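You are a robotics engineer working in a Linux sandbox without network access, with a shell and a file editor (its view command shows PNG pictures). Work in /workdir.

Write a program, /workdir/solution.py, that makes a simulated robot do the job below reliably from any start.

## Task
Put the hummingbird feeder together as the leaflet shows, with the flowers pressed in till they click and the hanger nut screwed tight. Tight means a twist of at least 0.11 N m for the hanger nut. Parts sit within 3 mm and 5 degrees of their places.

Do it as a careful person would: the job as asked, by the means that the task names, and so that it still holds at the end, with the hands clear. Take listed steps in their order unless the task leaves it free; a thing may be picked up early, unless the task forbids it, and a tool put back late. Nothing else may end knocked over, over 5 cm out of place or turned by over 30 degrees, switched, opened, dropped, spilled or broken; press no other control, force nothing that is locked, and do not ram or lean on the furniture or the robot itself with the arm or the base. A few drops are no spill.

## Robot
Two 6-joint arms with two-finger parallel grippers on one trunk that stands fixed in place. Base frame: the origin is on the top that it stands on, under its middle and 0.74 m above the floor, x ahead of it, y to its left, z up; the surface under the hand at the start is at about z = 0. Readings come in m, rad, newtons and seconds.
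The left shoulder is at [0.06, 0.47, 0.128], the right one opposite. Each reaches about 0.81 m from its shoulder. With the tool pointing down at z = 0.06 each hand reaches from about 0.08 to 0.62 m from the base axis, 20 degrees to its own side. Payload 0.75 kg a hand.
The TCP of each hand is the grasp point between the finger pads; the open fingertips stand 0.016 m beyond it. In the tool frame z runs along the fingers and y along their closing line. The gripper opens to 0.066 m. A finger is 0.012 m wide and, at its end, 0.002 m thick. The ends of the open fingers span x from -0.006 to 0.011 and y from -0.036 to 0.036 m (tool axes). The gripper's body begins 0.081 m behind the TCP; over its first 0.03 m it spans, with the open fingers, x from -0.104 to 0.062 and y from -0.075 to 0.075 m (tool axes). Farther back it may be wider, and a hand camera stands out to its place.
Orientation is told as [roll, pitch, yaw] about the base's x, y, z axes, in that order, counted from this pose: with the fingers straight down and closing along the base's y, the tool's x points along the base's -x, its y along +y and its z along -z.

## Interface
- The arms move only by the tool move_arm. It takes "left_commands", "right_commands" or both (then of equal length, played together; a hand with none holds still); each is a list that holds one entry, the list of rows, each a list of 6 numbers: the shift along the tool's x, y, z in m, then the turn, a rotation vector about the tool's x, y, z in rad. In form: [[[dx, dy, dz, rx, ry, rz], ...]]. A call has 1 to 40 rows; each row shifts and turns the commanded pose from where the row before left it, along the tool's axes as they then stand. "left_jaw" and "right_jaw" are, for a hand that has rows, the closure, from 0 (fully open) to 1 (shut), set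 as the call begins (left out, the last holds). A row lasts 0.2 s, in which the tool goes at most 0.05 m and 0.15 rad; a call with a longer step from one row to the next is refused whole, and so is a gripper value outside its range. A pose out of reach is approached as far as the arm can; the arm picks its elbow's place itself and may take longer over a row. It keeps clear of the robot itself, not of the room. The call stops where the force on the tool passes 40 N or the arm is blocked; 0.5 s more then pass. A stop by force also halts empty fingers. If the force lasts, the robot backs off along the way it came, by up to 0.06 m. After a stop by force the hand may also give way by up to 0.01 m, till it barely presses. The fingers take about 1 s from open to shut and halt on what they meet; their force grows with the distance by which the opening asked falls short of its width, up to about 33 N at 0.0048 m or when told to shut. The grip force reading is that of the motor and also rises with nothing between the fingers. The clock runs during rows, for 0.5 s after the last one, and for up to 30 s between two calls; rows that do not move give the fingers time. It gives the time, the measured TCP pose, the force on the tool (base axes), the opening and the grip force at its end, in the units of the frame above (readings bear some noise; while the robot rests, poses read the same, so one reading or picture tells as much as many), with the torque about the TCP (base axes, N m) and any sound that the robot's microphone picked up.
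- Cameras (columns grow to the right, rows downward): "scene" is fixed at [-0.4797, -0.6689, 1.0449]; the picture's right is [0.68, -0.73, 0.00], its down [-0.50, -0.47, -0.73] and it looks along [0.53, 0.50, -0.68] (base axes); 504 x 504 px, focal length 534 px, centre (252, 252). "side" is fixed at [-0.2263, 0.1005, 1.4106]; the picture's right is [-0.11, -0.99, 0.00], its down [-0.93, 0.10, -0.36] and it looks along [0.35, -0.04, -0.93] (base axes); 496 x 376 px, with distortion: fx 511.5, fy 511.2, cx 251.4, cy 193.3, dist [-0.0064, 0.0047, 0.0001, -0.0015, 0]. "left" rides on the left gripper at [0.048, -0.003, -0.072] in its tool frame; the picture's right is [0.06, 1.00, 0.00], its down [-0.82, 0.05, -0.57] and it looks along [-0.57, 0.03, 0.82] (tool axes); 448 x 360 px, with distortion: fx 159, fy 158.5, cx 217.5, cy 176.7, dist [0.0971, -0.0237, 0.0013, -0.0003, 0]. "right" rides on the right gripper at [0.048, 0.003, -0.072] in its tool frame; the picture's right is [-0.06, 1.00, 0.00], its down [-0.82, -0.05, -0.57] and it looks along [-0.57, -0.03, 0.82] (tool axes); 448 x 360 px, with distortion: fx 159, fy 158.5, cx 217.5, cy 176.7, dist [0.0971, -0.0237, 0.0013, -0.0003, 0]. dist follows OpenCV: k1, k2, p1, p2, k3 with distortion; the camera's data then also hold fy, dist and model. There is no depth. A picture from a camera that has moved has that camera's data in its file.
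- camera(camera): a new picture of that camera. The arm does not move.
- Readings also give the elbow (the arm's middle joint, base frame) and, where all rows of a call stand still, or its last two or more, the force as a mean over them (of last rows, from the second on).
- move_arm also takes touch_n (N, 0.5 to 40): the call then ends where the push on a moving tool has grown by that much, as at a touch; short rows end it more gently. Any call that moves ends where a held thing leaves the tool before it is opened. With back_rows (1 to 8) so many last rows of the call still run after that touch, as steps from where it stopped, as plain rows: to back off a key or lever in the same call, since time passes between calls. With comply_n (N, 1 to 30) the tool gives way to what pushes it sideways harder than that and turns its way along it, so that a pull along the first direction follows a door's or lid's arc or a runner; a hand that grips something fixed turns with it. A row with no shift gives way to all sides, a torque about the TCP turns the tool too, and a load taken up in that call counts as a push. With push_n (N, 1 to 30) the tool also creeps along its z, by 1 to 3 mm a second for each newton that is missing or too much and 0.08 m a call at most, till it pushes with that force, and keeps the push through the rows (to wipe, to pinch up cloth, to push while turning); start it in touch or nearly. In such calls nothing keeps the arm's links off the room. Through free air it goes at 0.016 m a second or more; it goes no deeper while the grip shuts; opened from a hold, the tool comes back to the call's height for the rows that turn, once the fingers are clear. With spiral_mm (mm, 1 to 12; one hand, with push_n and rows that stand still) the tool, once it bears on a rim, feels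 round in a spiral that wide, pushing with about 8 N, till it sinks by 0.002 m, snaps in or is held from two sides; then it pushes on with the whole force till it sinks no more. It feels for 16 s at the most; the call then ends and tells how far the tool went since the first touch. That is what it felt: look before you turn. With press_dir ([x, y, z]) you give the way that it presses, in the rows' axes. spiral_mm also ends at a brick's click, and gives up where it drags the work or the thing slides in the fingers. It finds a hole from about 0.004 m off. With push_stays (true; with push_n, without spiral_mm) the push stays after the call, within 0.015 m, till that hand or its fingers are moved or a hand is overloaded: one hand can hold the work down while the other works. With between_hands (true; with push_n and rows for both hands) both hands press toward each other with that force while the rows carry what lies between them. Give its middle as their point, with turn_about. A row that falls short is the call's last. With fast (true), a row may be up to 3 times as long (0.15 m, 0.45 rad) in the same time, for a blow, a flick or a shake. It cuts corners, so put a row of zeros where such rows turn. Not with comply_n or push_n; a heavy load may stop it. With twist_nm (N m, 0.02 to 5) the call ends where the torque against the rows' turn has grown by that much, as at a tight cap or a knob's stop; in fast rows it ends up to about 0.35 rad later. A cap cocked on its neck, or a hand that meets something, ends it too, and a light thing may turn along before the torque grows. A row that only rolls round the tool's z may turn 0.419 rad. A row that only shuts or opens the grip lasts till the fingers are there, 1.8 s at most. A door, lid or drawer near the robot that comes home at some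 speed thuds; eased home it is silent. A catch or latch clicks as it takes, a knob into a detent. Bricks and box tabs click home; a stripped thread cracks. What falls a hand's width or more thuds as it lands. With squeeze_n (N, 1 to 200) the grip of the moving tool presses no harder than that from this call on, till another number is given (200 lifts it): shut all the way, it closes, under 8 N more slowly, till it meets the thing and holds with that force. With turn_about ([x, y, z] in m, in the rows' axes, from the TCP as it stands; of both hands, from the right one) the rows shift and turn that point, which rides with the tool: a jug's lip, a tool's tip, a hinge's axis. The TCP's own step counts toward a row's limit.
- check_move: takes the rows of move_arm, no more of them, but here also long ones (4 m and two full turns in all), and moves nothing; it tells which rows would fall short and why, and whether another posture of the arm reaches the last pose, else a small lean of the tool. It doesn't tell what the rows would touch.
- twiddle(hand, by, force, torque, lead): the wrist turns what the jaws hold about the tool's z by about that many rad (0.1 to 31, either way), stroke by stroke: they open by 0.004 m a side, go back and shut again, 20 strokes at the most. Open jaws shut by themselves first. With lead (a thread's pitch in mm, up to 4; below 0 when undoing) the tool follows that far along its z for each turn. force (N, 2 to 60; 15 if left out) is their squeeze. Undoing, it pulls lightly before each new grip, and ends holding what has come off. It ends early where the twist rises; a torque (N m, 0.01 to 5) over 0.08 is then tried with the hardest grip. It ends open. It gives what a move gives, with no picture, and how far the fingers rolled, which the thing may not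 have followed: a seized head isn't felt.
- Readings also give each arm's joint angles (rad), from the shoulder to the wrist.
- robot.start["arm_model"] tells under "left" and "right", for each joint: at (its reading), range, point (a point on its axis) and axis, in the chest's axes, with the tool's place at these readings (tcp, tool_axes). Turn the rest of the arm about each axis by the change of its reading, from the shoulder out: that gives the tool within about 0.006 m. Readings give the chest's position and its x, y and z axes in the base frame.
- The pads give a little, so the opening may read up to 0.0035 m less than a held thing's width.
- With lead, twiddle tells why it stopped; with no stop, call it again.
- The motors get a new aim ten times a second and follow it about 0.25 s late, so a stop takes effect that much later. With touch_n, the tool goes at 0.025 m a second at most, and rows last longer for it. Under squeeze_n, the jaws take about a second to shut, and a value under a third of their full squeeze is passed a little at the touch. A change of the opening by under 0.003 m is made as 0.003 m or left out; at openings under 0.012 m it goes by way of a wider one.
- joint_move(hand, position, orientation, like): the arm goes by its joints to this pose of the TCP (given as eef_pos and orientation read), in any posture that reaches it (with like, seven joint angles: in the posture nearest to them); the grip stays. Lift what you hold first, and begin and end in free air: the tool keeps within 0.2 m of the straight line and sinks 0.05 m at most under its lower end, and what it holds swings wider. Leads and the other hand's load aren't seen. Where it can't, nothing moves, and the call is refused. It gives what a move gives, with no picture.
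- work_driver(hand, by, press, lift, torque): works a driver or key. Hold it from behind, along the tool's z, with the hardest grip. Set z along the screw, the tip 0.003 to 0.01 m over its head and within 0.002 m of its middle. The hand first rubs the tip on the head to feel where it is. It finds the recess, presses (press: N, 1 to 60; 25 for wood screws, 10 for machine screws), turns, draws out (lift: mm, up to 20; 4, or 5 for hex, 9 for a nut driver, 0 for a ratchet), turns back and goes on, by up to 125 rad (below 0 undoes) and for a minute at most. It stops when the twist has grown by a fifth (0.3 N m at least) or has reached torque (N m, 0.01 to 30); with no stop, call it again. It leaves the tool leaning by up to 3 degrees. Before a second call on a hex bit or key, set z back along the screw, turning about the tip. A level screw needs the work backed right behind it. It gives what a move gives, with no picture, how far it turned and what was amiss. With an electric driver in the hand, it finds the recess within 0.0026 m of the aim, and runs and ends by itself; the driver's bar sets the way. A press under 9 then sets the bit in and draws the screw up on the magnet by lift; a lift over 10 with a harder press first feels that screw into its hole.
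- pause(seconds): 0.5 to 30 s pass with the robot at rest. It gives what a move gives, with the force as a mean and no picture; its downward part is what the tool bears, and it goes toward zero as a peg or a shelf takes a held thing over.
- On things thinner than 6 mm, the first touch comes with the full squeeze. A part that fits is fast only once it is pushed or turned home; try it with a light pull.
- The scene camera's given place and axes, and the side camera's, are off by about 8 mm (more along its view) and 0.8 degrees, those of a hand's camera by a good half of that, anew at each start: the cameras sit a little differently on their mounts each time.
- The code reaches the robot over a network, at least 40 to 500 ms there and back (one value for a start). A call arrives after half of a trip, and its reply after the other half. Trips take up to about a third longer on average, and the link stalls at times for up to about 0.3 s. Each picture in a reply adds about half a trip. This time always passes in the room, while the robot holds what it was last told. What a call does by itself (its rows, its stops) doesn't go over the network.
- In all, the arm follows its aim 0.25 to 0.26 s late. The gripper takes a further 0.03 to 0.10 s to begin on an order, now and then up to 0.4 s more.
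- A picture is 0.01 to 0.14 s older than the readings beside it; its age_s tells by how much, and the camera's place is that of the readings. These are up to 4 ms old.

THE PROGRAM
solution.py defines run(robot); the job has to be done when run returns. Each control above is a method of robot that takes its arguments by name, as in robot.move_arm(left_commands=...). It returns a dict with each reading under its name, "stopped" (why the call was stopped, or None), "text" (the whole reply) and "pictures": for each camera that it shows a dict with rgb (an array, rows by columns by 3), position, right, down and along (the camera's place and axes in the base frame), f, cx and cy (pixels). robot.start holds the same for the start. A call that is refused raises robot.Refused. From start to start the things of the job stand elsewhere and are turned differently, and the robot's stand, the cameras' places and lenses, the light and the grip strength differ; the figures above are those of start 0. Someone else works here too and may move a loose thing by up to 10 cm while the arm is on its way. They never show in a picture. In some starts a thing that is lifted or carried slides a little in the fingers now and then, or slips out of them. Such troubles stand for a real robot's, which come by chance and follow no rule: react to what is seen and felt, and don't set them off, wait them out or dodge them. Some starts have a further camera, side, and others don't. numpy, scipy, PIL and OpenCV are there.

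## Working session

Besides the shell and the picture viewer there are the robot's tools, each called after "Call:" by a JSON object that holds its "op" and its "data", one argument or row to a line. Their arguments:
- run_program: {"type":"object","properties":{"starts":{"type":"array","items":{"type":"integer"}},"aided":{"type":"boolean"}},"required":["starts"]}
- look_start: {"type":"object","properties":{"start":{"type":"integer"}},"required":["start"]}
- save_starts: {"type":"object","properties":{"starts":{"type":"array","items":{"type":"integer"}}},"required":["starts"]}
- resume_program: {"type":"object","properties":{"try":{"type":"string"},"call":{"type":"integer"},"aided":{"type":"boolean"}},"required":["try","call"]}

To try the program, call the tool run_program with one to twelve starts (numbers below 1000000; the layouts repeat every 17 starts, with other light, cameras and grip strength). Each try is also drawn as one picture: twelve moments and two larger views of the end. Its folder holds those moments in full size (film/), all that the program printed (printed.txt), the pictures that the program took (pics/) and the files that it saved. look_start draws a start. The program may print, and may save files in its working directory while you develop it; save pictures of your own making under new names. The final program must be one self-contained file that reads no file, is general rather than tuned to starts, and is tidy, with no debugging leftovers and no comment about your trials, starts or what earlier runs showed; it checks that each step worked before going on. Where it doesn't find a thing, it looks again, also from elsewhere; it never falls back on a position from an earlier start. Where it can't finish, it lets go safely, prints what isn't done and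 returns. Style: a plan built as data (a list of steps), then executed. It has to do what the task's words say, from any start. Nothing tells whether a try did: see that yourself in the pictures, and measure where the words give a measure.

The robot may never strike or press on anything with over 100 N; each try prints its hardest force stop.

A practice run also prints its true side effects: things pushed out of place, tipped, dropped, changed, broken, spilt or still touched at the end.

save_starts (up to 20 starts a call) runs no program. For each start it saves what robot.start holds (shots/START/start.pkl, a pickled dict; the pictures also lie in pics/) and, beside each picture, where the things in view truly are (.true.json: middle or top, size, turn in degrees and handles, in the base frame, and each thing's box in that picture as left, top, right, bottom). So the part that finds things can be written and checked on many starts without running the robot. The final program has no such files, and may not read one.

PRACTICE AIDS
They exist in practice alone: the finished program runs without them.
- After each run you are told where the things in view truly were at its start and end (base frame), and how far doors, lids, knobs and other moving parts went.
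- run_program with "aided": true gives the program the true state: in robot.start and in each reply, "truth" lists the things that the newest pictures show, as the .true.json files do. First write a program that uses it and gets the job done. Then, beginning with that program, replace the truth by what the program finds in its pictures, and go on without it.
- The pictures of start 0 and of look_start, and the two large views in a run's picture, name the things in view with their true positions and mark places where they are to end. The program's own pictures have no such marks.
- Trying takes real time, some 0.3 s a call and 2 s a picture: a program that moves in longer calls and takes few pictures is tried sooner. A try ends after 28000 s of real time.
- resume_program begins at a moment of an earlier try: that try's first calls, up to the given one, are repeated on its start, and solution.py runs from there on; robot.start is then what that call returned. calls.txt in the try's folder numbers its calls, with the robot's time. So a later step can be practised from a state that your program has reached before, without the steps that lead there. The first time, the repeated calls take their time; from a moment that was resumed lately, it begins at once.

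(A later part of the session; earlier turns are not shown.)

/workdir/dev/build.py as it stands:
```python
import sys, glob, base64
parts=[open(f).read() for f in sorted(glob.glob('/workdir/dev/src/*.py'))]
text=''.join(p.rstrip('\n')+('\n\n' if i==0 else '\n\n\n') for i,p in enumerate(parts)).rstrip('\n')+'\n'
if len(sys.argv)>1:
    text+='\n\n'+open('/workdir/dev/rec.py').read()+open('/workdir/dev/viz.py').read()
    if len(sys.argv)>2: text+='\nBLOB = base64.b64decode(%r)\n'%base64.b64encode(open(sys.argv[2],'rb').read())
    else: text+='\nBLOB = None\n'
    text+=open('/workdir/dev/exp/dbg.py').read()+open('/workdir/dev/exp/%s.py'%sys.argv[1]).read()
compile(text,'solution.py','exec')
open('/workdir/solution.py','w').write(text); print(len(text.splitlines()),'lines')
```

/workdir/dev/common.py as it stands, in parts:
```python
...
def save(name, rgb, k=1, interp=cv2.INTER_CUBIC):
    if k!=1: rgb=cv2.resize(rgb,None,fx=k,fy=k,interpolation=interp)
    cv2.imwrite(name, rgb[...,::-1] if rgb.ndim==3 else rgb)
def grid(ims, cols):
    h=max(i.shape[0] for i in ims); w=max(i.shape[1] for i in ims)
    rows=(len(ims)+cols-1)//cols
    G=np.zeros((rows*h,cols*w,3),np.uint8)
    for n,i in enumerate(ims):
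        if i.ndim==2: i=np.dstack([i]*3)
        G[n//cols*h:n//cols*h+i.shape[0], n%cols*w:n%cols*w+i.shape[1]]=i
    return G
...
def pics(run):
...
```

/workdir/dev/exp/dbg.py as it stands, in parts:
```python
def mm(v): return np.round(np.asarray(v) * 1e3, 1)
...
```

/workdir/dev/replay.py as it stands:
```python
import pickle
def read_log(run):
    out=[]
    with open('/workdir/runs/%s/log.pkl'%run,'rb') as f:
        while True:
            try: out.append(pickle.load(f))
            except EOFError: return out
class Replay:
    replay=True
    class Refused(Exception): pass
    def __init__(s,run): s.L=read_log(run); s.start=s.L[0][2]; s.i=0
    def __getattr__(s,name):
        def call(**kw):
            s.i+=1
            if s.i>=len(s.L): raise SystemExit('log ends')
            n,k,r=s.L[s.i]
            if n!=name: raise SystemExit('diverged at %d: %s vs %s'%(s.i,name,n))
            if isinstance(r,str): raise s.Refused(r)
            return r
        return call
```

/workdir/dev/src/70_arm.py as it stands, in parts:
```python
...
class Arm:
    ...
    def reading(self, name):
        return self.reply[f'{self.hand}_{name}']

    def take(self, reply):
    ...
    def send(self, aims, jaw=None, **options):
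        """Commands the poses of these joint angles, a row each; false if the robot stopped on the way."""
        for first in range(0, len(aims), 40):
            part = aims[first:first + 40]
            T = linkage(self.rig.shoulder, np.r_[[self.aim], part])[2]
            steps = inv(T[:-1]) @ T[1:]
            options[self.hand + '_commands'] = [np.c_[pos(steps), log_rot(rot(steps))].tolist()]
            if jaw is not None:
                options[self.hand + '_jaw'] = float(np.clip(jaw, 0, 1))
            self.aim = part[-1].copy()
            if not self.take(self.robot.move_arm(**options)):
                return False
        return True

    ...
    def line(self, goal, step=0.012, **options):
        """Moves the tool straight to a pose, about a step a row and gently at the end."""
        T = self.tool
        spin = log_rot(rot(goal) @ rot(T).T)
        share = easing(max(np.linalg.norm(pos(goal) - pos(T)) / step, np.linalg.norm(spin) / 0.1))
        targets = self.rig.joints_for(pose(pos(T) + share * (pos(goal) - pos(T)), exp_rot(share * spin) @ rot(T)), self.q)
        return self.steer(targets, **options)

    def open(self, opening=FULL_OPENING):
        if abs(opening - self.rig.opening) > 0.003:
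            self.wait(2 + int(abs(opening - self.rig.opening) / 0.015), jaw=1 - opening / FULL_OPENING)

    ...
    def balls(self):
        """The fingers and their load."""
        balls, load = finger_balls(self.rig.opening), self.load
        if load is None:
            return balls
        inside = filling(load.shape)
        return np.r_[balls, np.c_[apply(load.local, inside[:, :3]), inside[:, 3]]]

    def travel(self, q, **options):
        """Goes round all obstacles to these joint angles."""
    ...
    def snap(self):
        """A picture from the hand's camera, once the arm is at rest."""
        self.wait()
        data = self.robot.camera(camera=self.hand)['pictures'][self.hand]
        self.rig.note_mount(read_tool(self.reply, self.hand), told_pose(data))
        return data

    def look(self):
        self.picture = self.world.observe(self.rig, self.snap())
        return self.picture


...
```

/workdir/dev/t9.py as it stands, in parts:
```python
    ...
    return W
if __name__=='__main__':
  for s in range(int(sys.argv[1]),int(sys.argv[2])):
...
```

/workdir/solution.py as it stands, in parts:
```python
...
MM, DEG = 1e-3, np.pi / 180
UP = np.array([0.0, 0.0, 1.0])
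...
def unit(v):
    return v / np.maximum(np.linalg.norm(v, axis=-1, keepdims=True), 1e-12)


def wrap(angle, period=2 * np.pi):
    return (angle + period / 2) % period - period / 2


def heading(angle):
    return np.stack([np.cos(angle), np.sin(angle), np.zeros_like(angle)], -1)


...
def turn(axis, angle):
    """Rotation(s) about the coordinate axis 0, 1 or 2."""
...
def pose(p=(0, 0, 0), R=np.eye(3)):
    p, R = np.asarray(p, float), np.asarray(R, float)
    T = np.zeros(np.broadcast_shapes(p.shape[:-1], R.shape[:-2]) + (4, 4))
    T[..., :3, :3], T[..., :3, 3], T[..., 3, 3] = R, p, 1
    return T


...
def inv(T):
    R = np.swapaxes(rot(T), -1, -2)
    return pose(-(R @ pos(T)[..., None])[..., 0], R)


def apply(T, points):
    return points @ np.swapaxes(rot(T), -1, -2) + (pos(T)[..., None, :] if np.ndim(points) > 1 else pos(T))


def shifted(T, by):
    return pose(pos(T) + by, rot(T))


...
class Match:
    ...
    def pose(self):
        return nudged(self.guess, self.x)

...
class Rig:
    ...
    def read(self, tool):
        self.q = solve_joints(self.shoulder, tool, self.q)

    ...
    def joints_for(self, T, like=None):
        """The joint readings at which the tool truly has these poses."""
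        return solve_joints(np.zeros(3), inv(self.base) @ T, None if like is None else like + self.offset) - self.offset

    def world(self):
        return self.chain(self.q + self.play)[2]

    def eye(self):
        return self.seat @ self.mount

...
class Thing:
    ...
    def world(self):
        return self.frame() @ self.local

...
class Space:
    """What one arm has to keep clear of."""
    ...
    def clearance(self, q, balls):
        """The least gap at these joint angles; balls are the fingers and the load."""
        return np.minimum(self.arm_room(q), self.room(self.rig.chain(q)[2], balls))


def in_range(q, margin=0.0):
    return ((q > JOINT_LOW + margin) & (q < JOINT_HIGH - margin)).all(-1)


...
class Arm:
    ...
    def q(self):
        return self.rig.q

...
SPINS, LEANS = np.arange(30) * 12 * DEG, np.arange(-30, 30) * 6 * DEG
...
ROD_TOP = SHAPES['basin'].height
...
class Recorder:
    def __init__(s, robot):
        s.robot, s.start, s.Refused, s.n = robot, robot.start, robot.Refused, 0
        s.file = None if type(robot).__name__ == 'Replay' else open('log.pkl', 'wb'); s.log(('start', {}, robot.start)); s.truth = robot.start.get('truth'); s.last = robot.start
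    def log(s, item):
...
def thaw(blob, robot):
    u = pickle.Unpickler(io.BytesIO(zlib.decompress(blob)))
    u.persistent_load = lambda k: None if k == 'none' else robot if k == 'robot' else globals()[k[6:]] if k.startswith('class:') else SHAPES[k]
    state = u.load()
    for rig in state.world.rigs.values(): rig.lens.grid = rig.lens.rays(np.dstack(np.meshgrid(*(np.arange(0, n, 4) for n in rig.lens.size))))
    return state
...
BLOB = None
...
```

View /workdir/runs/007_start0/film.png

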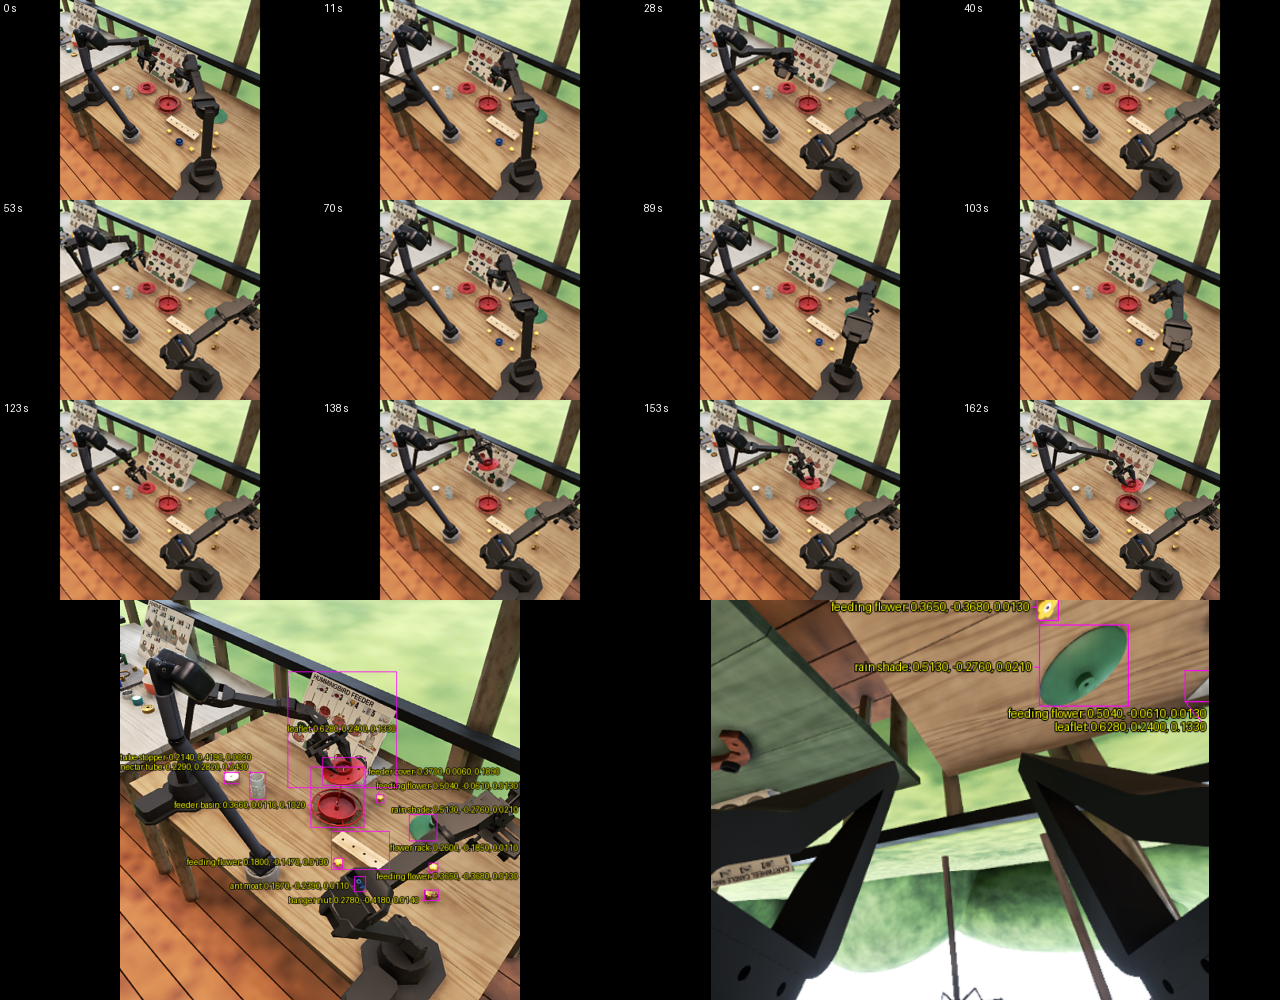

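View /workdir/dev/g1.png

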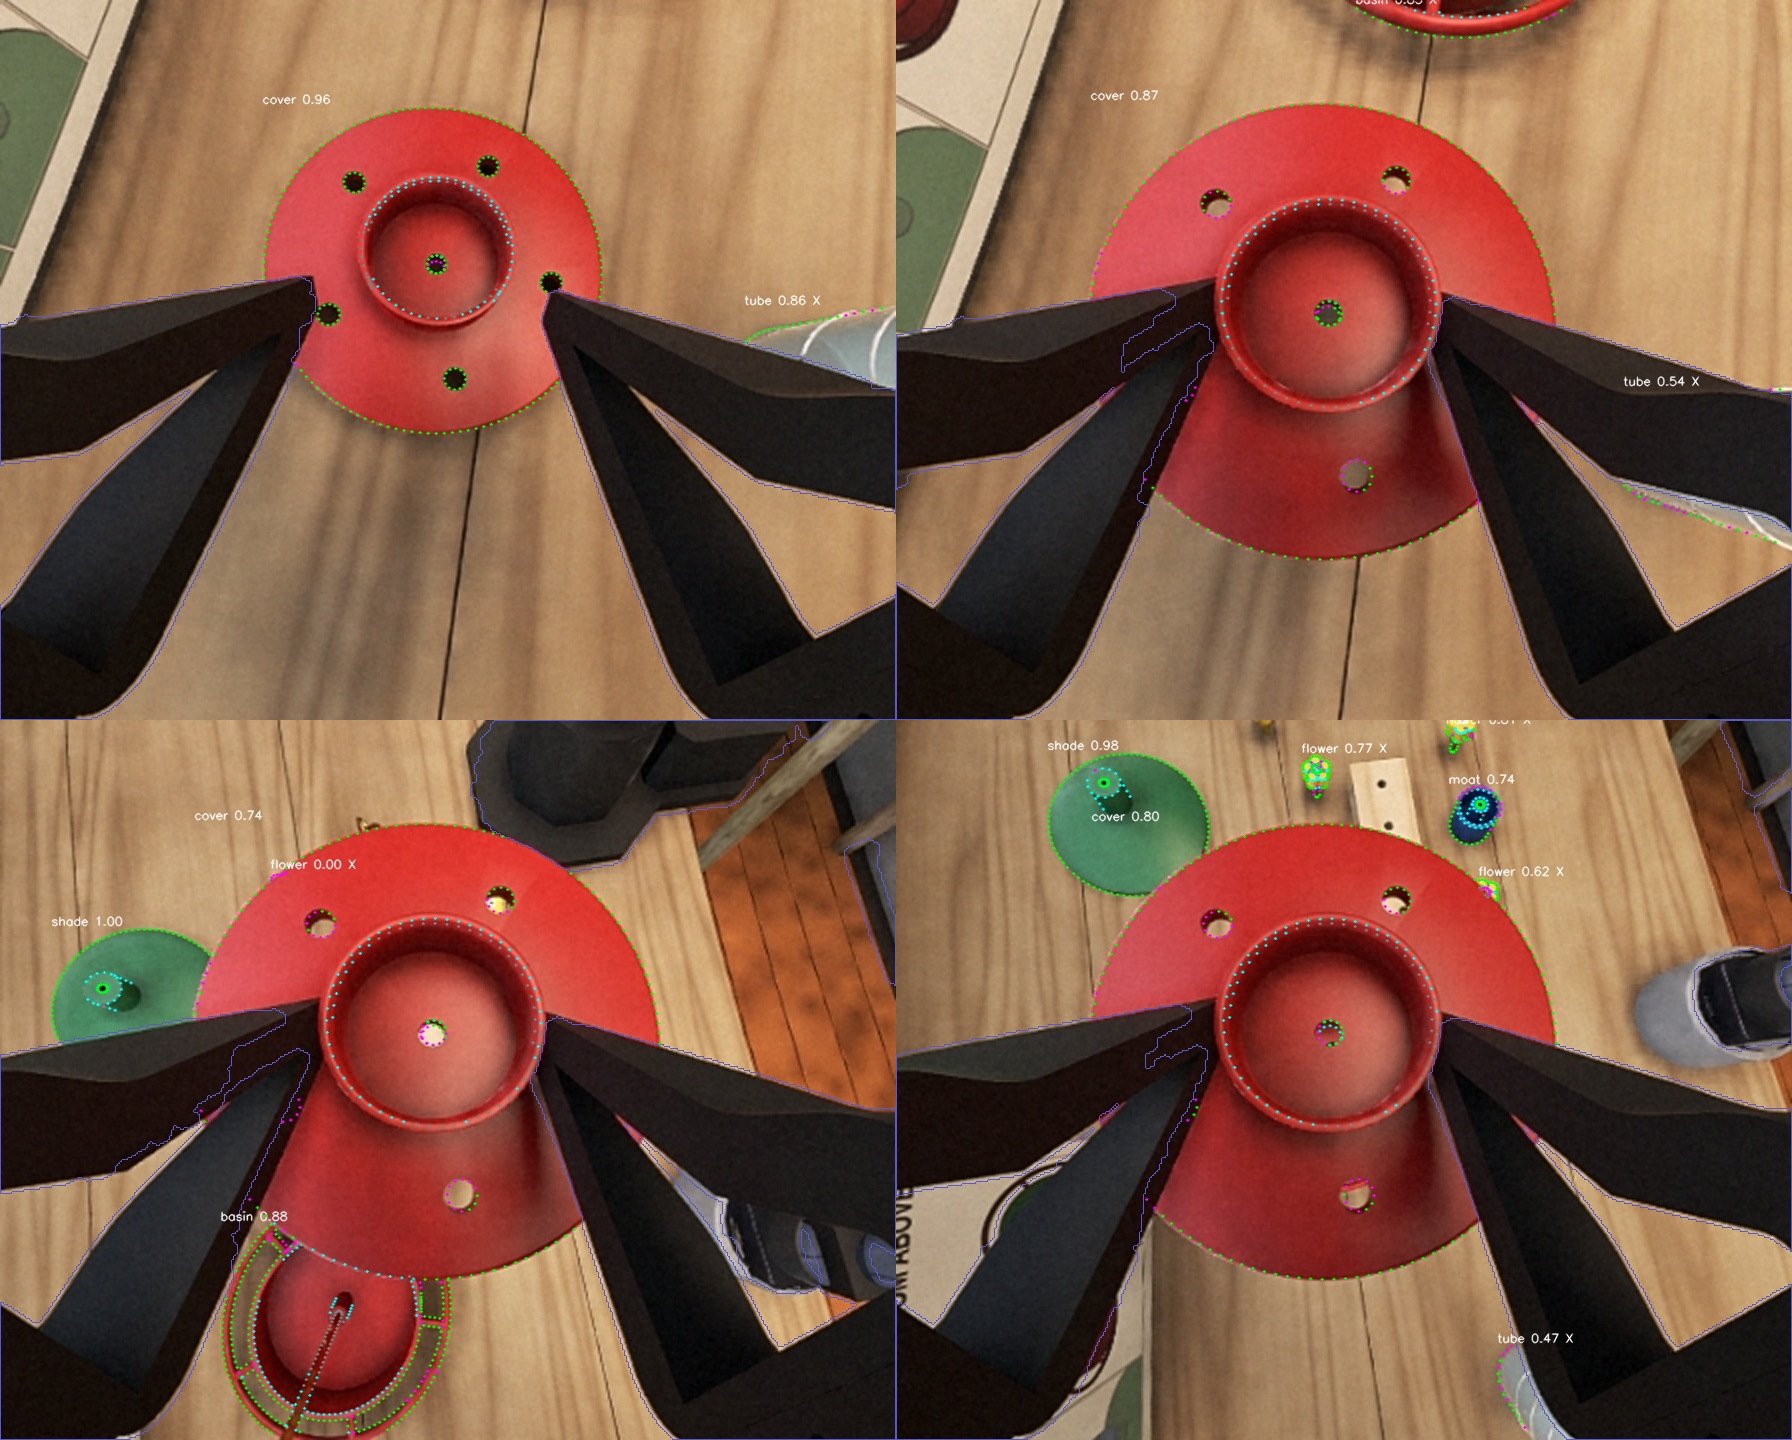

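```bash
cd /workdir/dev; python3 - <<'EOF'
s=open('src/70_arm.py').read()
s=s.replace('''            self.aim = part[-1].copy()
            if not self.take(self.robot.move_arm(**options)):
''','''            reply = self.robot.move_arm(**options)
            self.aim = part[-1].copy()
            if not self.take(reply):
''')
open('src/70_arm.py','w').write(s)
EOF
cat > at.py <<'EOF'
"""at.py RUN N : replays a run's own program offline and freezes its state after call N (the run's own numbering)."""
import sys, os, io, contextlib
from replay import *
def state_at(run, n, quiet=True):
    src=open('/workdir/runs/%s/solution.py'%run).read()
    src=src.replace("            self.aim = part[-1].copy()\n            if not self.take(self.robot.move_arm(**options)):","            reply = self.robot.move_arm(**options)\n            self.aim = part[-1].copy()\n            if not self.take(reply):")
    G={'__name__':'sol'}; exec(compile(src,'sol','exec'),G)
    R=Replay(run); R.L=R.L[:n+1]
    try:
        with contextlib.redirect_stdout(io.StringIO() if quiet else sys.stdout): G['run'](R)
    except BaseException as e:
        tb=e.__traceback__; J=None
        while tb:
            for v in tb.tb_frame.f_locals.values():
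                if type(v).__name__=='Job': J=v
            tb=tb.tb_next
        print('stopped:',repr(e),R.i)
        return G,J
if __name__=='__main__':
    G,J=state_at(sys.argv[1],int(sys.argv[2]))
    open('/workdir/dev/cp.bin','wb').write(G['freeze'](J))
EOF
cat >> exp/dbg.py <<'EOF'
def resumed(robot):
    robot = Recorder(robot); J = thaw(BLOB, robot); return robot, J, J.world
def watch(J, arm, target, far=0.13, elev=(0, 15, 30), want=None):
    """dev: put an arm's camera so that it looks at a point from the side."""
    rig = arm.rig; best = []
    for az in SPINS:
        for el in elev:
            for flip in (1, -1):
                d = -(heading(az) * np.cos(el * DEG) + UP * np.sin(el * DEG)); r = unit(np.cross(d, UP)) * flip
                C = pose(target - d * far, np.c_[r, np.cross(d, r), d] @ turn(0, -0.35))
                T = C @ inv(rig.eye()); q = rig.joints_for(T)
                if in_range(q, 0.05):
                    c = Space(J.world, rig).clearance(q, arm.balls())
                    if c > 0.012: best.append((min(c, 0.03) - 0.001 * el - (0 if want is None else 0.05 * abs(wrap(az - want))), tuple(q), az / DEG, el))
    m = max(best); print('watch', m[2:]); arm.travel(np.array(m[1]))
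EOF
time python3 at.py 007_start0 83
cat > exp/e3.py <<'EOF'
def run(robot):
    robot, J, W = resumed(robot); L, R = J.arms['left'], J.arms['right']; t = W['cover']
    tip = apply(W['basin'].world(), UP * ROD_TOP)
    watch(J, R, tip, 0.15, (-15, -5, 5, 15, 30)); R.look(); L.look()
    def rel(): return mm(apply(inv(t.world()), apply(W['basin'].world(), UP * ROD_TOP)))
    print(rel())
    G = L.tool
    for k in range(1, 9):
        L.line(shifted(G, -UP * 0.003 * k), 0.003, free=False); print(k, 'tip in cover', rel(), 'lag', mm(L.aim - L.q), L.reading('force'))
        if k % 2 == 0: L.snap(); R.snap()
EOF
python3 build.py e3 cp.bin
```

```text
stopped: SystemExit('log ends') 84
1806 lines
real	0m12.933s
user	0m13.006s
sys	0m0.281s
```

Call:
{"op": "resume_program", "data": {
  "try": "007_start0",
  "call": 83,
  "aided": true
}}

```text
start 0: the program ran to its end; ended at 182 s after 29 calls; force stops 0; side effects: feeder cover is still touched; picture: runs/008_start0/film.png
truly, at the start (base frame, m): feeder basin middle [0.361, 0.019, 0.097], turned -89.0 degrees; feeder cover middle [0.384, 0.259, 0.014], turned -126.0 degrees; nectar tube middle [0.229, 0.282, 0.043], turned -33.0 degrees; tube stopper middle [0.214, 0.419, 0.009], turned 100.0 degrees; rain shade middle [0.513, -0.276, 0.021], turned 132.0 degrees; ant moat middle [0.167, -0.239, 0.011], turned 109.0 degrees; feeding flower middle [0.18, -0.147, 0.013], turned 135.0 degrees; feeding flower middle [0.17, -0.326, 0.013], turned -78.0 degrees; feeding flower middle [0.365, -0.368, 0.013], turned -115.0 degrees; feeding flower middle [0.504, -0.061, 0.013], turned -59.0 degrees; feeding flower middle [0.322, -0.294, 0.013], turned -163.0 degrees; hanger nut middle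 [0.278, -0.418, 0.014], turned -64.0 degrees; flower rack middle [0.26, -0.185, 0.011], turned -90.0 degrees; leaflet middle [0.628, 0.24, 0.133], turned -93.0 degrees
truly, at the end (base frame, m): feeder basin middle [0.361, 0.018, 0.098], turned -89.0 degrees; feeder cover middle [0.363, 0.02, 0.183], turned -144.0 degrees; nectar tube middle [0.229, 0.282, 0.043], turned -33.0 degrees; tube stopper middle [0.214, 0.419, 0.009], turned 100.0 degrees; rain shade middle [0.513, -0.276, 0.021], turned 132.0 degrees; ant moat middle [0.167, -0.239, 0.011], turned 109.0 degrees; feeding flower middle [0.18, -0.147, 0.013], turned 135.0 degrees; feeding flower middle [0.17, -0.326, 0.013], turned -78.0 degrees; feeding flower middle [0.365, -0.368, 0.013], turned -115.0 degrees; feeding flower middle [0.504, -0.061, 0.013], turned -59.0 degrees; feeding flower middle [0.322, -0.294, 0.013], turned -163.0 degrees; hanger nut middle [0.278, -0.418, 0.014], turned -64.0 degrees; flower rack middle [0.26, -0.185, 0.011], turned -90.0 degrees; leaflet middle [0.628, 0.24, 0.133], turned -93.0 degrees
watch (np.float64(228.0), 15)
#3 look right w66.0 tu0.83 MISS ['cover'] 
#5 look left w56.6 co0.82 sh0.96 mo0.75 fl0.65 MISS ['basin'] cover@left p[-11.5   0.   28.2] tilt 0.2 az 18 spin 30.5 sup 0.82/0.75
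[-0.6 -0.4  4.5]
#6   line True [-0.  -0.7 -0.2  3.6 -0.   2.4] F [-0.4, -0.1, 0.0]
1 tip in cover [-0.8 -1.   7.4] lag [  3.6 -11.5  -6.7  -4.5  -5.    1.2] [-0.4, -0.1, 0.0]
#7   line True [-0.9 -0.7 -2.9  4.1  2.2  0.3] F [-0.9, 2.7, 0.8]
2 tip in cover [-1.6 -0.6  7.6] lag [ -7.6 -10.9   1.6  -3.5  -9.2   0. ] [-0.9, 2.7, 0.8]
#12   line True [ 0.8  0.6 -1.6  8.5  2.8  4.7] F [0.3, -0.1, 1.9]
3 tip in cover [ 0.4  0.  11.9] lag [ -4.7 -10.5  -5.4  -1.8  -2.7  -1.3] [0.3, -0.1, 1.9]
#13   line True [ 0.4  0.7 -2.5  7.2  2.8 -0.7] F [-0.1, 1.3, 1.7]
4 tip in cover [ 0.   0.3 14.1] lag [-4.  -9.5 -3.5 -0.8 -1.6 -4.4] [-0.1, 1.3, 1.7]
#18   line True [-0.2  1.  -2.4  5.4  7.4  2.5] F [-1.3, 1.3, 0.6]
5 tip in cover [-0.5  0.7 17.1] lag [ -2.4 -11.7   0.8  -1.5  -2.9   5.1] [-1.3, 1.3, 0.6]
#19   line True [-0.1  0.6 -1.7  5.9  1.7 -0.6] F [1.1, -1.9, 2.0]
6 tip in cover [-0.5  0.2 20.9] lag [  7.7 -11.6  -2.6  -5.6  -2.7   6.3] [1.1, -1.9, 2.0]
#24   line True [-0.2  0.3 -1.7  5.1  2.1  1.8] F [-2.0, 1.0, 0.5]
7 tip in cover [-0.7 -0.  23.9] lag [  6.7 -12.2  -1.3  -1.3  -5.4   4.5] [-2.0, 1.0, 0.5]
#25   line True [-0.2  0.1 -3.   6.8  3.7  6.1] F [1.0, -0.7, 3.7]
8 tip in cover [-0.8 -0.2 25.5] lag [  4.8 -11.8   2.    3.5  -9.9   1. ] [1.0, -0.7, 3.7]
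```

```bash
cd /workdir/dev; python3 -c "
from common import *
P=pics('008_start0'); print([(n,h) for n,h,d in P])
P=[p for p in P if p[0]>0]
R=[cv2.resize(d['rgb'][40:200,140:300],None,fx=2,fy=2,interpolation=cv2.INTER_CUBIC) for n,h,d in P if h=='right']
L=[cv2.resize(d['rgb'][110:190,175:255],None,fx=4,fy=4,interpolation=cv2.INTER_CUBIC) for n,h,d in P if h=='left']
save('g1.png',grid(R[-5:]+L[-5:],5))"
```

```text
[(109, 'right'), (111, 'left'), (115, 'left'), (117, 'right'), (122, 'left'), (124, 'right'), (128, 'left'), (130, 'right'), (135, 'left'), (137, 'right')]
```

View /workdir/dev/g1.png

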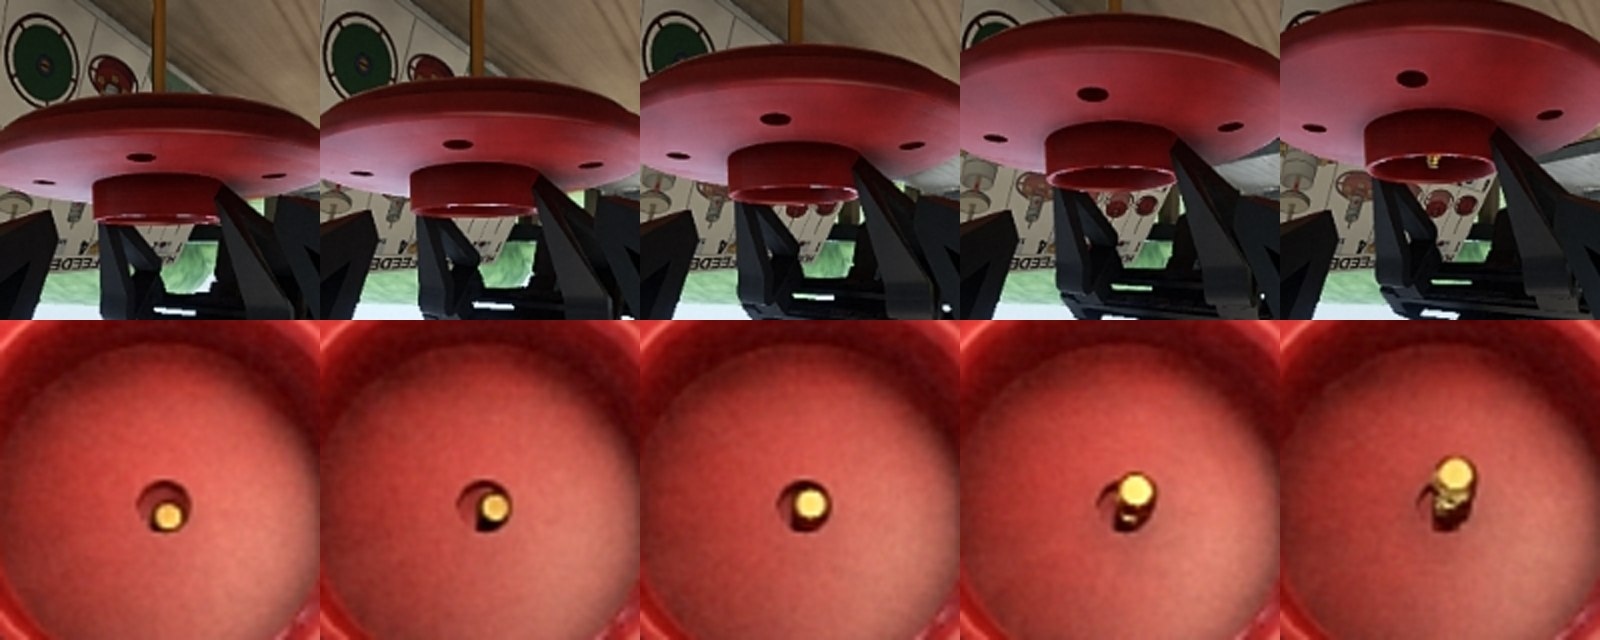

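```bash
cd /workdir/dev; python3 at.py 008_start0 29; cat > exp/e3.py <<'EOF'
def run(robot):
    robot, J, W = resumed(robot); L, R = J.arms['left'], J.arms['right']; t = W['cover']
    def rel(): return mm(apply(inv(t.world()), apply(W['basin'].world(), UP * ROD_TOP)))
    G = L.tool
    for k in range(1, 6):
        L.line(shifted(G, -UP * 0.003 * k), 0.003, free=False); print(k, 'tip in cover', rel(), 'lag', mm(L.aim - L.q), L.reading('force'))
    L.snap(); R.snap()
    for k in range(8):
        L.line(shifted(G, -UP * 0.010 + 0.002 * heading(k * np.pi / 4)), 0.003, free=False); print(k, 'tip in cover', rel(), 'lag', mm(L.aim - L.q), L.reading('force'))
    L.snap(); R.snap()
    L.line(shifted(G, UP * 0.04), 0.004); L.line(shifted(L.tool, np.array([-0.08, 0.15, 0])))
    tip = apply(W['basin'].world(), UP * (ROD_TOP - 0.015))
    watch(J, R, tip, 0.075, (0, 10, 20)); R.snap()
EOF
python3 build.py e3 cp.bin; tail -2 ../runs/008_start0/calls.txt
```

```text
1809 lines
111 182.1 s move_arm
112 182.1 s cameraTraceback (most recent call last):
  File "/workdir/dev/at.py", line 20, in <module>
    G,J=state_at(sys.argv[1],int(sys.argv[2]))
    ^^^
TypeError: cannot unpack non-iterable NoneType object
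```

```bash
cd /workdir/dev; python3 at.py 008_start0 28; python3 build.py e3 cp.bin
```

```text
stopped: SystemExit('log ends') 29
1809 lines
```

Call:
{"op": "resume_program", "data": {
  "try": "008_start0",
  "call": 112,
  "aided": true
}}

```text
start 0: the program ran to its end; ended at 215 s after 27 calls; force stops 0; side effects: feeder cover is still touched; picture: runs/009_start0/film.png
truly, at the start (base frame, m): feeder basin middle [0.361, 0.019, 0.097], turned -89.0 degrees; feeder cover middle [0.384, 0.259, 0.014], turned -126.0 degrees; nectar tube middle [0.229, 0.282, 0.043], turned -33.0 degrees; tube stopper middle [0.214, 0.419, 0.009], turned 100.0 degrees; rain shade middle [0.513, -0.276, 0.021], turned 132.0 degrees; ant moat middle [0.167, -0.239, 0.011], turned 109.0 degrees; feeding flower middle [0.18, -0.147, 0.013], turned 135.0 degrees; feeding flower middle [0.17, -0.326, 0.013], turned -78.0 degrees; feeding flower middle [0.365, -0.368, 0.013], turned -115.0 degrees; feeding flower middle [0.504, -0.061, 0.013], turned -59.0 degrees; feeding flower middle [0.322, -0.294, 0.013], turned -163.0 degrees; hanger nut middle [0.278, -0.418, 0.014], turned -64.0 degrees; flower rack middle [0.26, -0.185, 0.011], turned -90.0 degrees; leaflet middle [0.628, 0.24, 0.133], turned -93.0 degrees
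truly, at the end (base frame, m): feeder basin middle [0.361, 0.018, 0.097], turned -89.0 degrees; feeder cover middle [0.283, 0.171, 0.219], turned -144.0 degrees; nectar tube middle [0.229, 0.282, 0.043], turned -33.0 degrees; tube stopper middle [0.214, 0.419, 0.009], turned 100.0 degrees; rain shade middle [0.513, -0.276, 0.021], turned 132.0 degrees; ant moat middle [0.167, -0.239, 0.011], turned 109.0 degrees; feeding flower middle [0.18, -0.147, 0.013], turned 135.0 degrees; feeding flower middle [0.17, -0.326, 0.013], turned -78.0 degrees; feeding flower middle [0.365, -0.368, 0.013], turned -115.0 degrees; feeding flower middle [0.504, -0.061, 0.013], turned -59.0 degrees; feeding flower middle [0.322, -0.294, 0.013], turned -163.0 degrees; hanger nut middle [0.278, -0.418, 0.014], turned -64.0 degrees; flower rack middle [0.26, -0.185, 0.011], turned -90.0 degrees; leaflet middle [0.628, 0.24, 0.133], turned -93.0 degrees
#1   line True [ 0.6  0.4 -2.8  6.3  3.4  4.4] F [-0.3, -0.5, 2.3]
1 tip in cover [-0.4  0.3 25.6] lag [  4.5 -10.   -1.1  -5.8  -6.9   3.4] [-0.3, -0.5, 2.3]
#2   line True [-0.1  1.7 -6.1 18.3  1.7  0.4] F [1.6, -1.1, 5.8]
2 tip in cover [-0.7  1.7 25.3] lag [ 3.1 -8.6  1.9  9.1 -4.6  2.2] [1.6, -1.1, 5.8]
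#3   line True [-0.1  2.2 -9.5 25.4  1.9 -4.2] F [-0.1, 1.5, 8.7]
3 tip in cover [-0.5  2.2 25. ] lag [-6.2 -3.9  2.6 14.  -2.7 -1.4] [-0.1, 1.5, 8.7]
#4   line True [  0.1   1.7 -12.3  26.9  10.3  -0.9] F [-1.0, 2.3, 9.0]
4 tip in cover [-0.5  1.7 25.2] lag [-5.7  1.9  3.3 10.  -3.5  3.1] [-1.0, 2.3, 9.0]
#5   line True [  0.6   1.4 -15.   31.4  14.7   0.8] F [-1.8, 6.1, 10.6]
5 tip in cover [-0.1  1.1 25.4] lag [-7.   8.1  1.3 11.6 -3.4 -0.3] [-1.8, 6.1, 10.6]
#10   line True [ 1.6 -0.2 -2.4  5.2 -0.3 -0.6] F [-4.9, 4.6, -0.6]
0 tip in cover [-1.6 -0.1 33. ] lag [  8.7  -6.  -19.4  -0.6   1.6  -3.2] [-4.9, 4.6, -0.6]
#11   line True [ 1.4 -0.2 -0.3  3.6  0.1  7.7] F [0.5, -2.7, 1.4]
1 tip in cover [-1.6 -1.5 35.1] lag [  7.6 -11.6  -6.1   0.9  -0.9  -1.5] [0.5, -2.7, 1.4]
#12   line True [ 0.8  0.7  0.9 -4.  -3.3  2. ] F [4.1, -3.5, -0.6]
2 tip in cover [-0.8 -1.4 36.3] lag [ -2.4 -28.8   1.   -7.8  -9.    2.1] [4.1, -3.5, -0.6]
#13   line True [-0.2  0.8  2.9  2.5 -5.3 -3.9] F [5.3, -5.0, -0.4]
3 tip in cover [-0.3 -1.  38.3] lag [ -2.6 -29.5  -8.1  -2.    2.    5.3] [5.3, -5.0, -0.4]
#14   line True [ 0.4 -0.9  3.   1.  -7.8  0.8] F [1.7, -1.0, -2.0]
4 tip in cover [ 0.7 -1.6 38.4] lag [ -7.7 -27.5 -21.8   4.3   0.5 -10.9] [1.7, -1.0, -2.0]
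#15   line True [ 1.2 -0.2 -0.7 -1.7 -5.3 -0.2] F [-3.0, 3.7, -1.5]
5 tip in cover [ 1.7  0.4 34.7] lag [ -3.9 -11.9 -13.3  -5.3  -4.9   3.1] [-3.0, 3.7, -1.5]
#16   line True [ 0.4 -0.1 -1.2 -1.3 -0.4  1.1] F [-4.9, 3.8, -0.5]
6 tip in cover [-0.2  1.8 34.3] lag [  8.4 -12.7 -10.2  -7.9  -9.6  12.5] [-4.9, 3.8, -0.5]
#17   line True [ 0.   1.1 -1.4  3.4  6.1 -2.9] F [0.2, -0.6, 1.0]
7 tip in cover [-1.6  2.8 34.1] lag [ 10.8 -10.5 -11.1 -11.2   2.3  10.3] [0.2, -0.6, 1.0]
#22   line True [ -1.6  -1.5   8.4  -8.9 -10.   -1.4] F [1.3, 0.1, -5.6]
#23   line True [ 0.7  0.8 -5.2  9.4  9.9 -1.8] F [2.6, -3.2, 0.5]
watch (np.float64(204.0), 0)
```

```bash
cd /workdir/dev; python3 -c "
from common import *
P=pics('009_start0'); print([(n,h) for n,h,d in P])
d=P[-1][2]
save('g1.png',grid([cv2.resize(d['rgb'][50:200,170:270],None,fx=6,fy=6,interpolation=cv2.INTER_CUBIC), cv2.resize(d['rgb'],None,fx=2,fy=2)],2))"
```

```text
[(139, 'right'), (147, 'left'), (149, 'right'), (160, 'left'), (162, 'right'), (169, 'right')]
```

View /workdir/dev/g1.png

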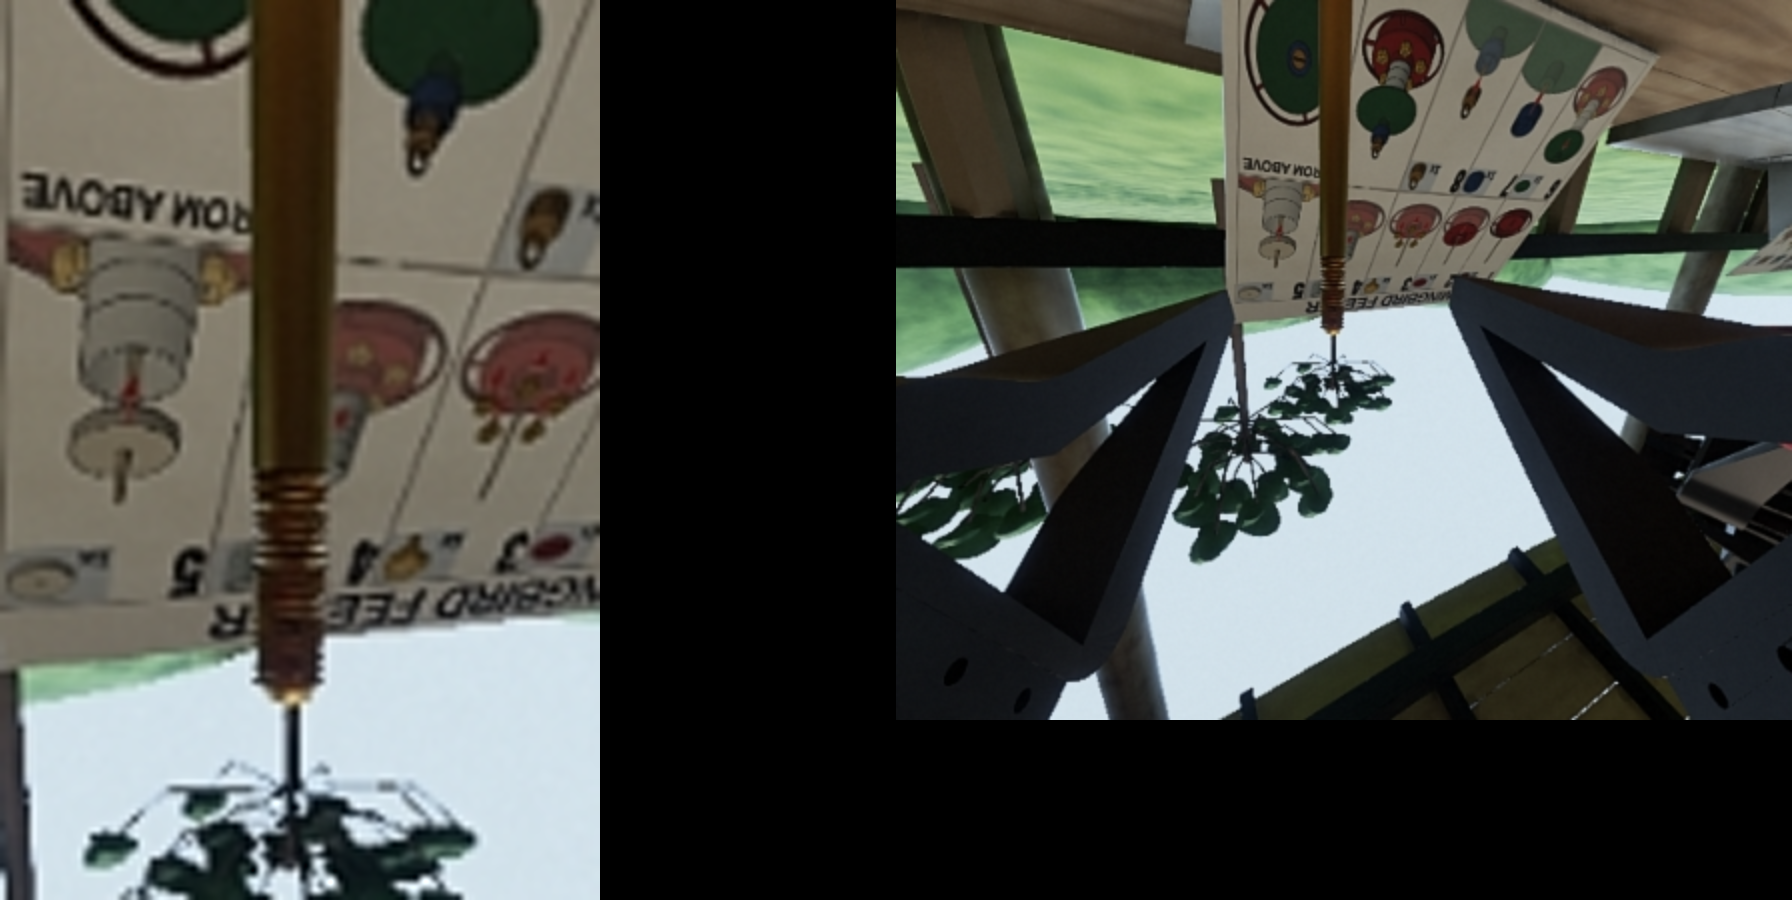

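```bash
cd /workdir/dev; cat > t10.py <<'EOF'
import sys
from replay import *
import numpy as np
run=sys.argv[1]; a,b=int(sys.argv[2]),int(sys.argv[3])
src=open('/workdir/runs/%s/solution.py'%run).read()
G={'__name__':'sol'}; exec(compile(src,'sol','exec'),G)
out=[]; f=G['Arm'].steer; mm=G['mm']
def steer(s,targets,*x,**k):
    q0=s.q.copy(); a0=s.aim.copy(); r=f(s,targets,*x,**k)
    if a<=s.robot.n<=b: out.append('#%d want %s moved %s lag %s sag %s slack %s'%(s.robot.n,*(' '.join('%5.1f'%u for u in mm(v)) for v in (targets[-1]-q0,s.q-q0,s.aim-s.q,s.sag,s.slack))))
    return r
G['Arm'].steer=steer
import io,contextlib
try:
    with contextlib.redirect_stdout(io.StringIO()): G['run'](Replay(run))
except BaseException as e: pass
print('\n'.join(out))
EOF
python3 t10.py 007_start0 75 84; python3 t10.py 007_start6 73 81
```

```text
#75 want  -0.9   1.2  47.2 -14.6 -34.5  33.7 moved  -0.2  -1.7  54.2 -12.6 -42.8  32.4 lag   6.6 -28.9  -8.2 -11.1   2.3   9.0 sag   2.3 -25.2  -8.0  -7.9  -0.0   3.2 slack   5.9   4.5   3.6   2.2   2.0   5.2
#76 want  -1.1   1.4  -4.6  -1.7   5.3   0.2 moved   1.8  -1.9   0.4  -5.6  12.0   7.6 lag   3.6 -17.8 -16.2  -6.0  -4.9   1.6 sag   2.3 -23.9 -10.0  -6.3  -2.7   3.2 slack   5.9   4.9   4.1   1.8   2.0   5.2
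#77 want  -2.2   4.6  -6.6   2.4  -4.1  -4.7 moved   0.1   0.4  -4.9   0.9  -1.8  -0.5 lag  -5.3 -15.4 -15.4  -3.2  -6.8  -5.7 sag   1.4 -22.2 -10.7  -5.7  -3.6   1.5 slack   6.2   5.3   4.3   2.0   2.2   5.6
#78 want  -2.4   4.3  -2.2   1.8  -1.9  -4.4 moved  -0.7  -0.3  -4.1  -1.5  -1.4  -1.6 lag  -5.9 -12.9 -12.6  -0.6  -6.1  -6.3 sag   0.7 -20.4  -9.9  -4.4  -3.8   0.4 slack   6.3   5.7   4.1   2.3   2.3   5.9
#79 want  -1.7   4.7   1.7   3.4  -0.3  -3.0 moved  -3.1   3.9  -6.1   6.9   1.9  -8.5 lag  -3.6 -14.4   1.6  -5.8  -8.3   0.6 sag   1.3 -20.1  -6.8  -5.8  -3.8   2.6 slack   6.2   5.8   4.9   1.9   2.3   5.4
#80 want   1.0   1.2   6.5  -1.8  -1.1   3.4 moved  -0.3  -0.4   1.1   0.7  -2.6  -0.2 lag  -2.3 -13.2   3.0 -10.0  -6.9  11.0 sag   1.3 -19.4  -4.6  -6.8  -3.8   4.0 slack   6.2   6.0   5.4   2.2   2.3   5.7
#81 want   1.2   1.3   6.0  -2.4   0.7   3.3 moved  -0.1   1.4   3.9   1.5  -2.7   0.6 lag  -1.0 -14.1   2.3 -12.7  -3.5  11.8 sag   1.3 -19.4  -3.8  -8.3  -3.8   5.1 slack   6.2   6.0   5.6   2.6   2.3   6.0
#82 want   1.2  -0.5   2.8  -3.9   2.4   2.4 moved   0.3  -0.3   9.0  -6.0  -1.3   6.5 lag   7.7 -14.3  -4.9  -8.6   1.9   6.3 sag   1.6 -19.4  -6.3  -7.5  -2.3   3.4 slack   6.3   6.0   5.0   2.4   2.7   5.6
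#83 want   1.2  -0.8  -4.8   0.7   2.5  -2.4 moved   0.5  -1.5  -0.2  -0.2   3.4  -1.9 lag   8.3 -13.6 -15.3  -7.6  -0.8  -2.1 sag   1.6 -19.4  -8.1  -7.5  -2.7   3.2 slack   6.3   6.0   5.4   2.4   2.6   5.6
#84 want   0.7   5.7  24.4  -9.3 -26.0  23.7 moved   2.2   4.5  18.5  -9.1 -21.9  19.1 lag   6.8 -12.2   3.4 -10.1  -9.4  13.5 sag   1.6 -19.4  -8.1  -7.5  -2.7   3.2 slack   6.3   6.0   5.4   2.4   2.6   5.6
#73 want  -5.2   0.8  47.5 -12.5 -47.0  29.2 moved  -6.9   5.6  45.1  -6.6 -44.9  22.5 lag  -4.2 -13.3  -1.8 -11.4  -3.2  10.1 sag   1.3 -12.3 -12.2  -5.0   0.4   0.3 slack   6.3   5.2   9.1   3.4   2.6   6.5
#74 want   1.3  -4.6   1.6  -4.4  -1.5   4.9 moved   1.9   0.0   0.6  -4.0   2.4   6.7 lag   6.4 -21.6  -2.9  -8.5  -5.8   4.3 sag   1.0 -14.1 -11.8  -5.2  -1.1  -0.4 slack   6.3   5.7   9.3   3.5   3.0   6.3
#75 want  -0.1  -4.1   0.7  -1.6  -3.0   0.4 moved   0.2  -1.4   2.1   0.3  -1.6  -1.1 lag   6.0 -22.0  -4.3 -10.3  -5.2   5.8 sag   1.0 -15.2 -11.8  -6.0  -1.7  -0.4 slack   6.3   6.0   9.3   3.7   3.1   6.3
#76 want  -0.5  -3.1  -0.8  -1.8  -2.2   1.0 moved  -0.0   0.3  -1.0  -0.4   1.8  -1.0 lag   5.5 -23.9  -4.0 -10.7  -8.5   7.7 sag   1.0 -16.6 -11.8  -6.5  -3.3  -0.4 slack   6.3   6.3   9.3   3.8   3.5   6.3
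#77 want  -0.4  -3.1  -0.1  -1.3  -3.5   1.9 moved   0.3   0.0   2.0  -8.0 -11.7   4.8 lag   4.8 -25.4  -6.2  -3.3   1.7   2.3 sag   1.0 -17.8 -11.8  -3.9  -0.0  -1.6 slack   6.3   6.6   9.3   3.1   2.7   6.0
#78 want  -0.6  -4.1  -0.2   5.3   6.1  -1.8 moved  -0.0  -0.9   1.2   7.9  -1.1  -4.6 lag   4.2 -27.0  -7.6  -3.6   9.6  -4.2 sag   1.0 -19.1 -11.8  -4.9   2.9  -0.5 slack   6.3   6.9   9.3   2.9   3.4   5.7
#79 want  -1.1  -3.6  -1.2  -1.2   6.4   0.9 moved   0.3  -0.3   0.0  -0.3  14.9  -3.0 lag   2.9 -28.6  -8.8  -8.4  -2.6  -0.3 sag   1.0 -20.4 -11.8  -5.3  -0.5  -0.5 slack   6.3   7.3   9.3   3.0   2.6   5.7
#80 want  -1.1  -2.2  -3.2  -0.8  -5.9   4.2 moved   0.2   0.0  -7.5  -1.9  -2.1   0.9 lag   1.6 -29.2 -15.8  -7.3  -6.7   7.9 sag   1.0 -21.3 -10.1  -5.3  -2.1   0.8 slack   6.3   7.5   8.8   3.0   3.0   6.0
#81 want  -1.4   2.6  34.5 -11.6 -31.6  28.9 moved  -2.3   2.4  27.9  -7.6 -29.3  25.4 lag  -4.3 -13.6   5.3 -12.3  -7.4  10.4 sag   1.0 -21.3 -10.1  -5.3  -2.1   0.8 slack   6.3   7.5   8.8   3.0   3.0   6.0
```

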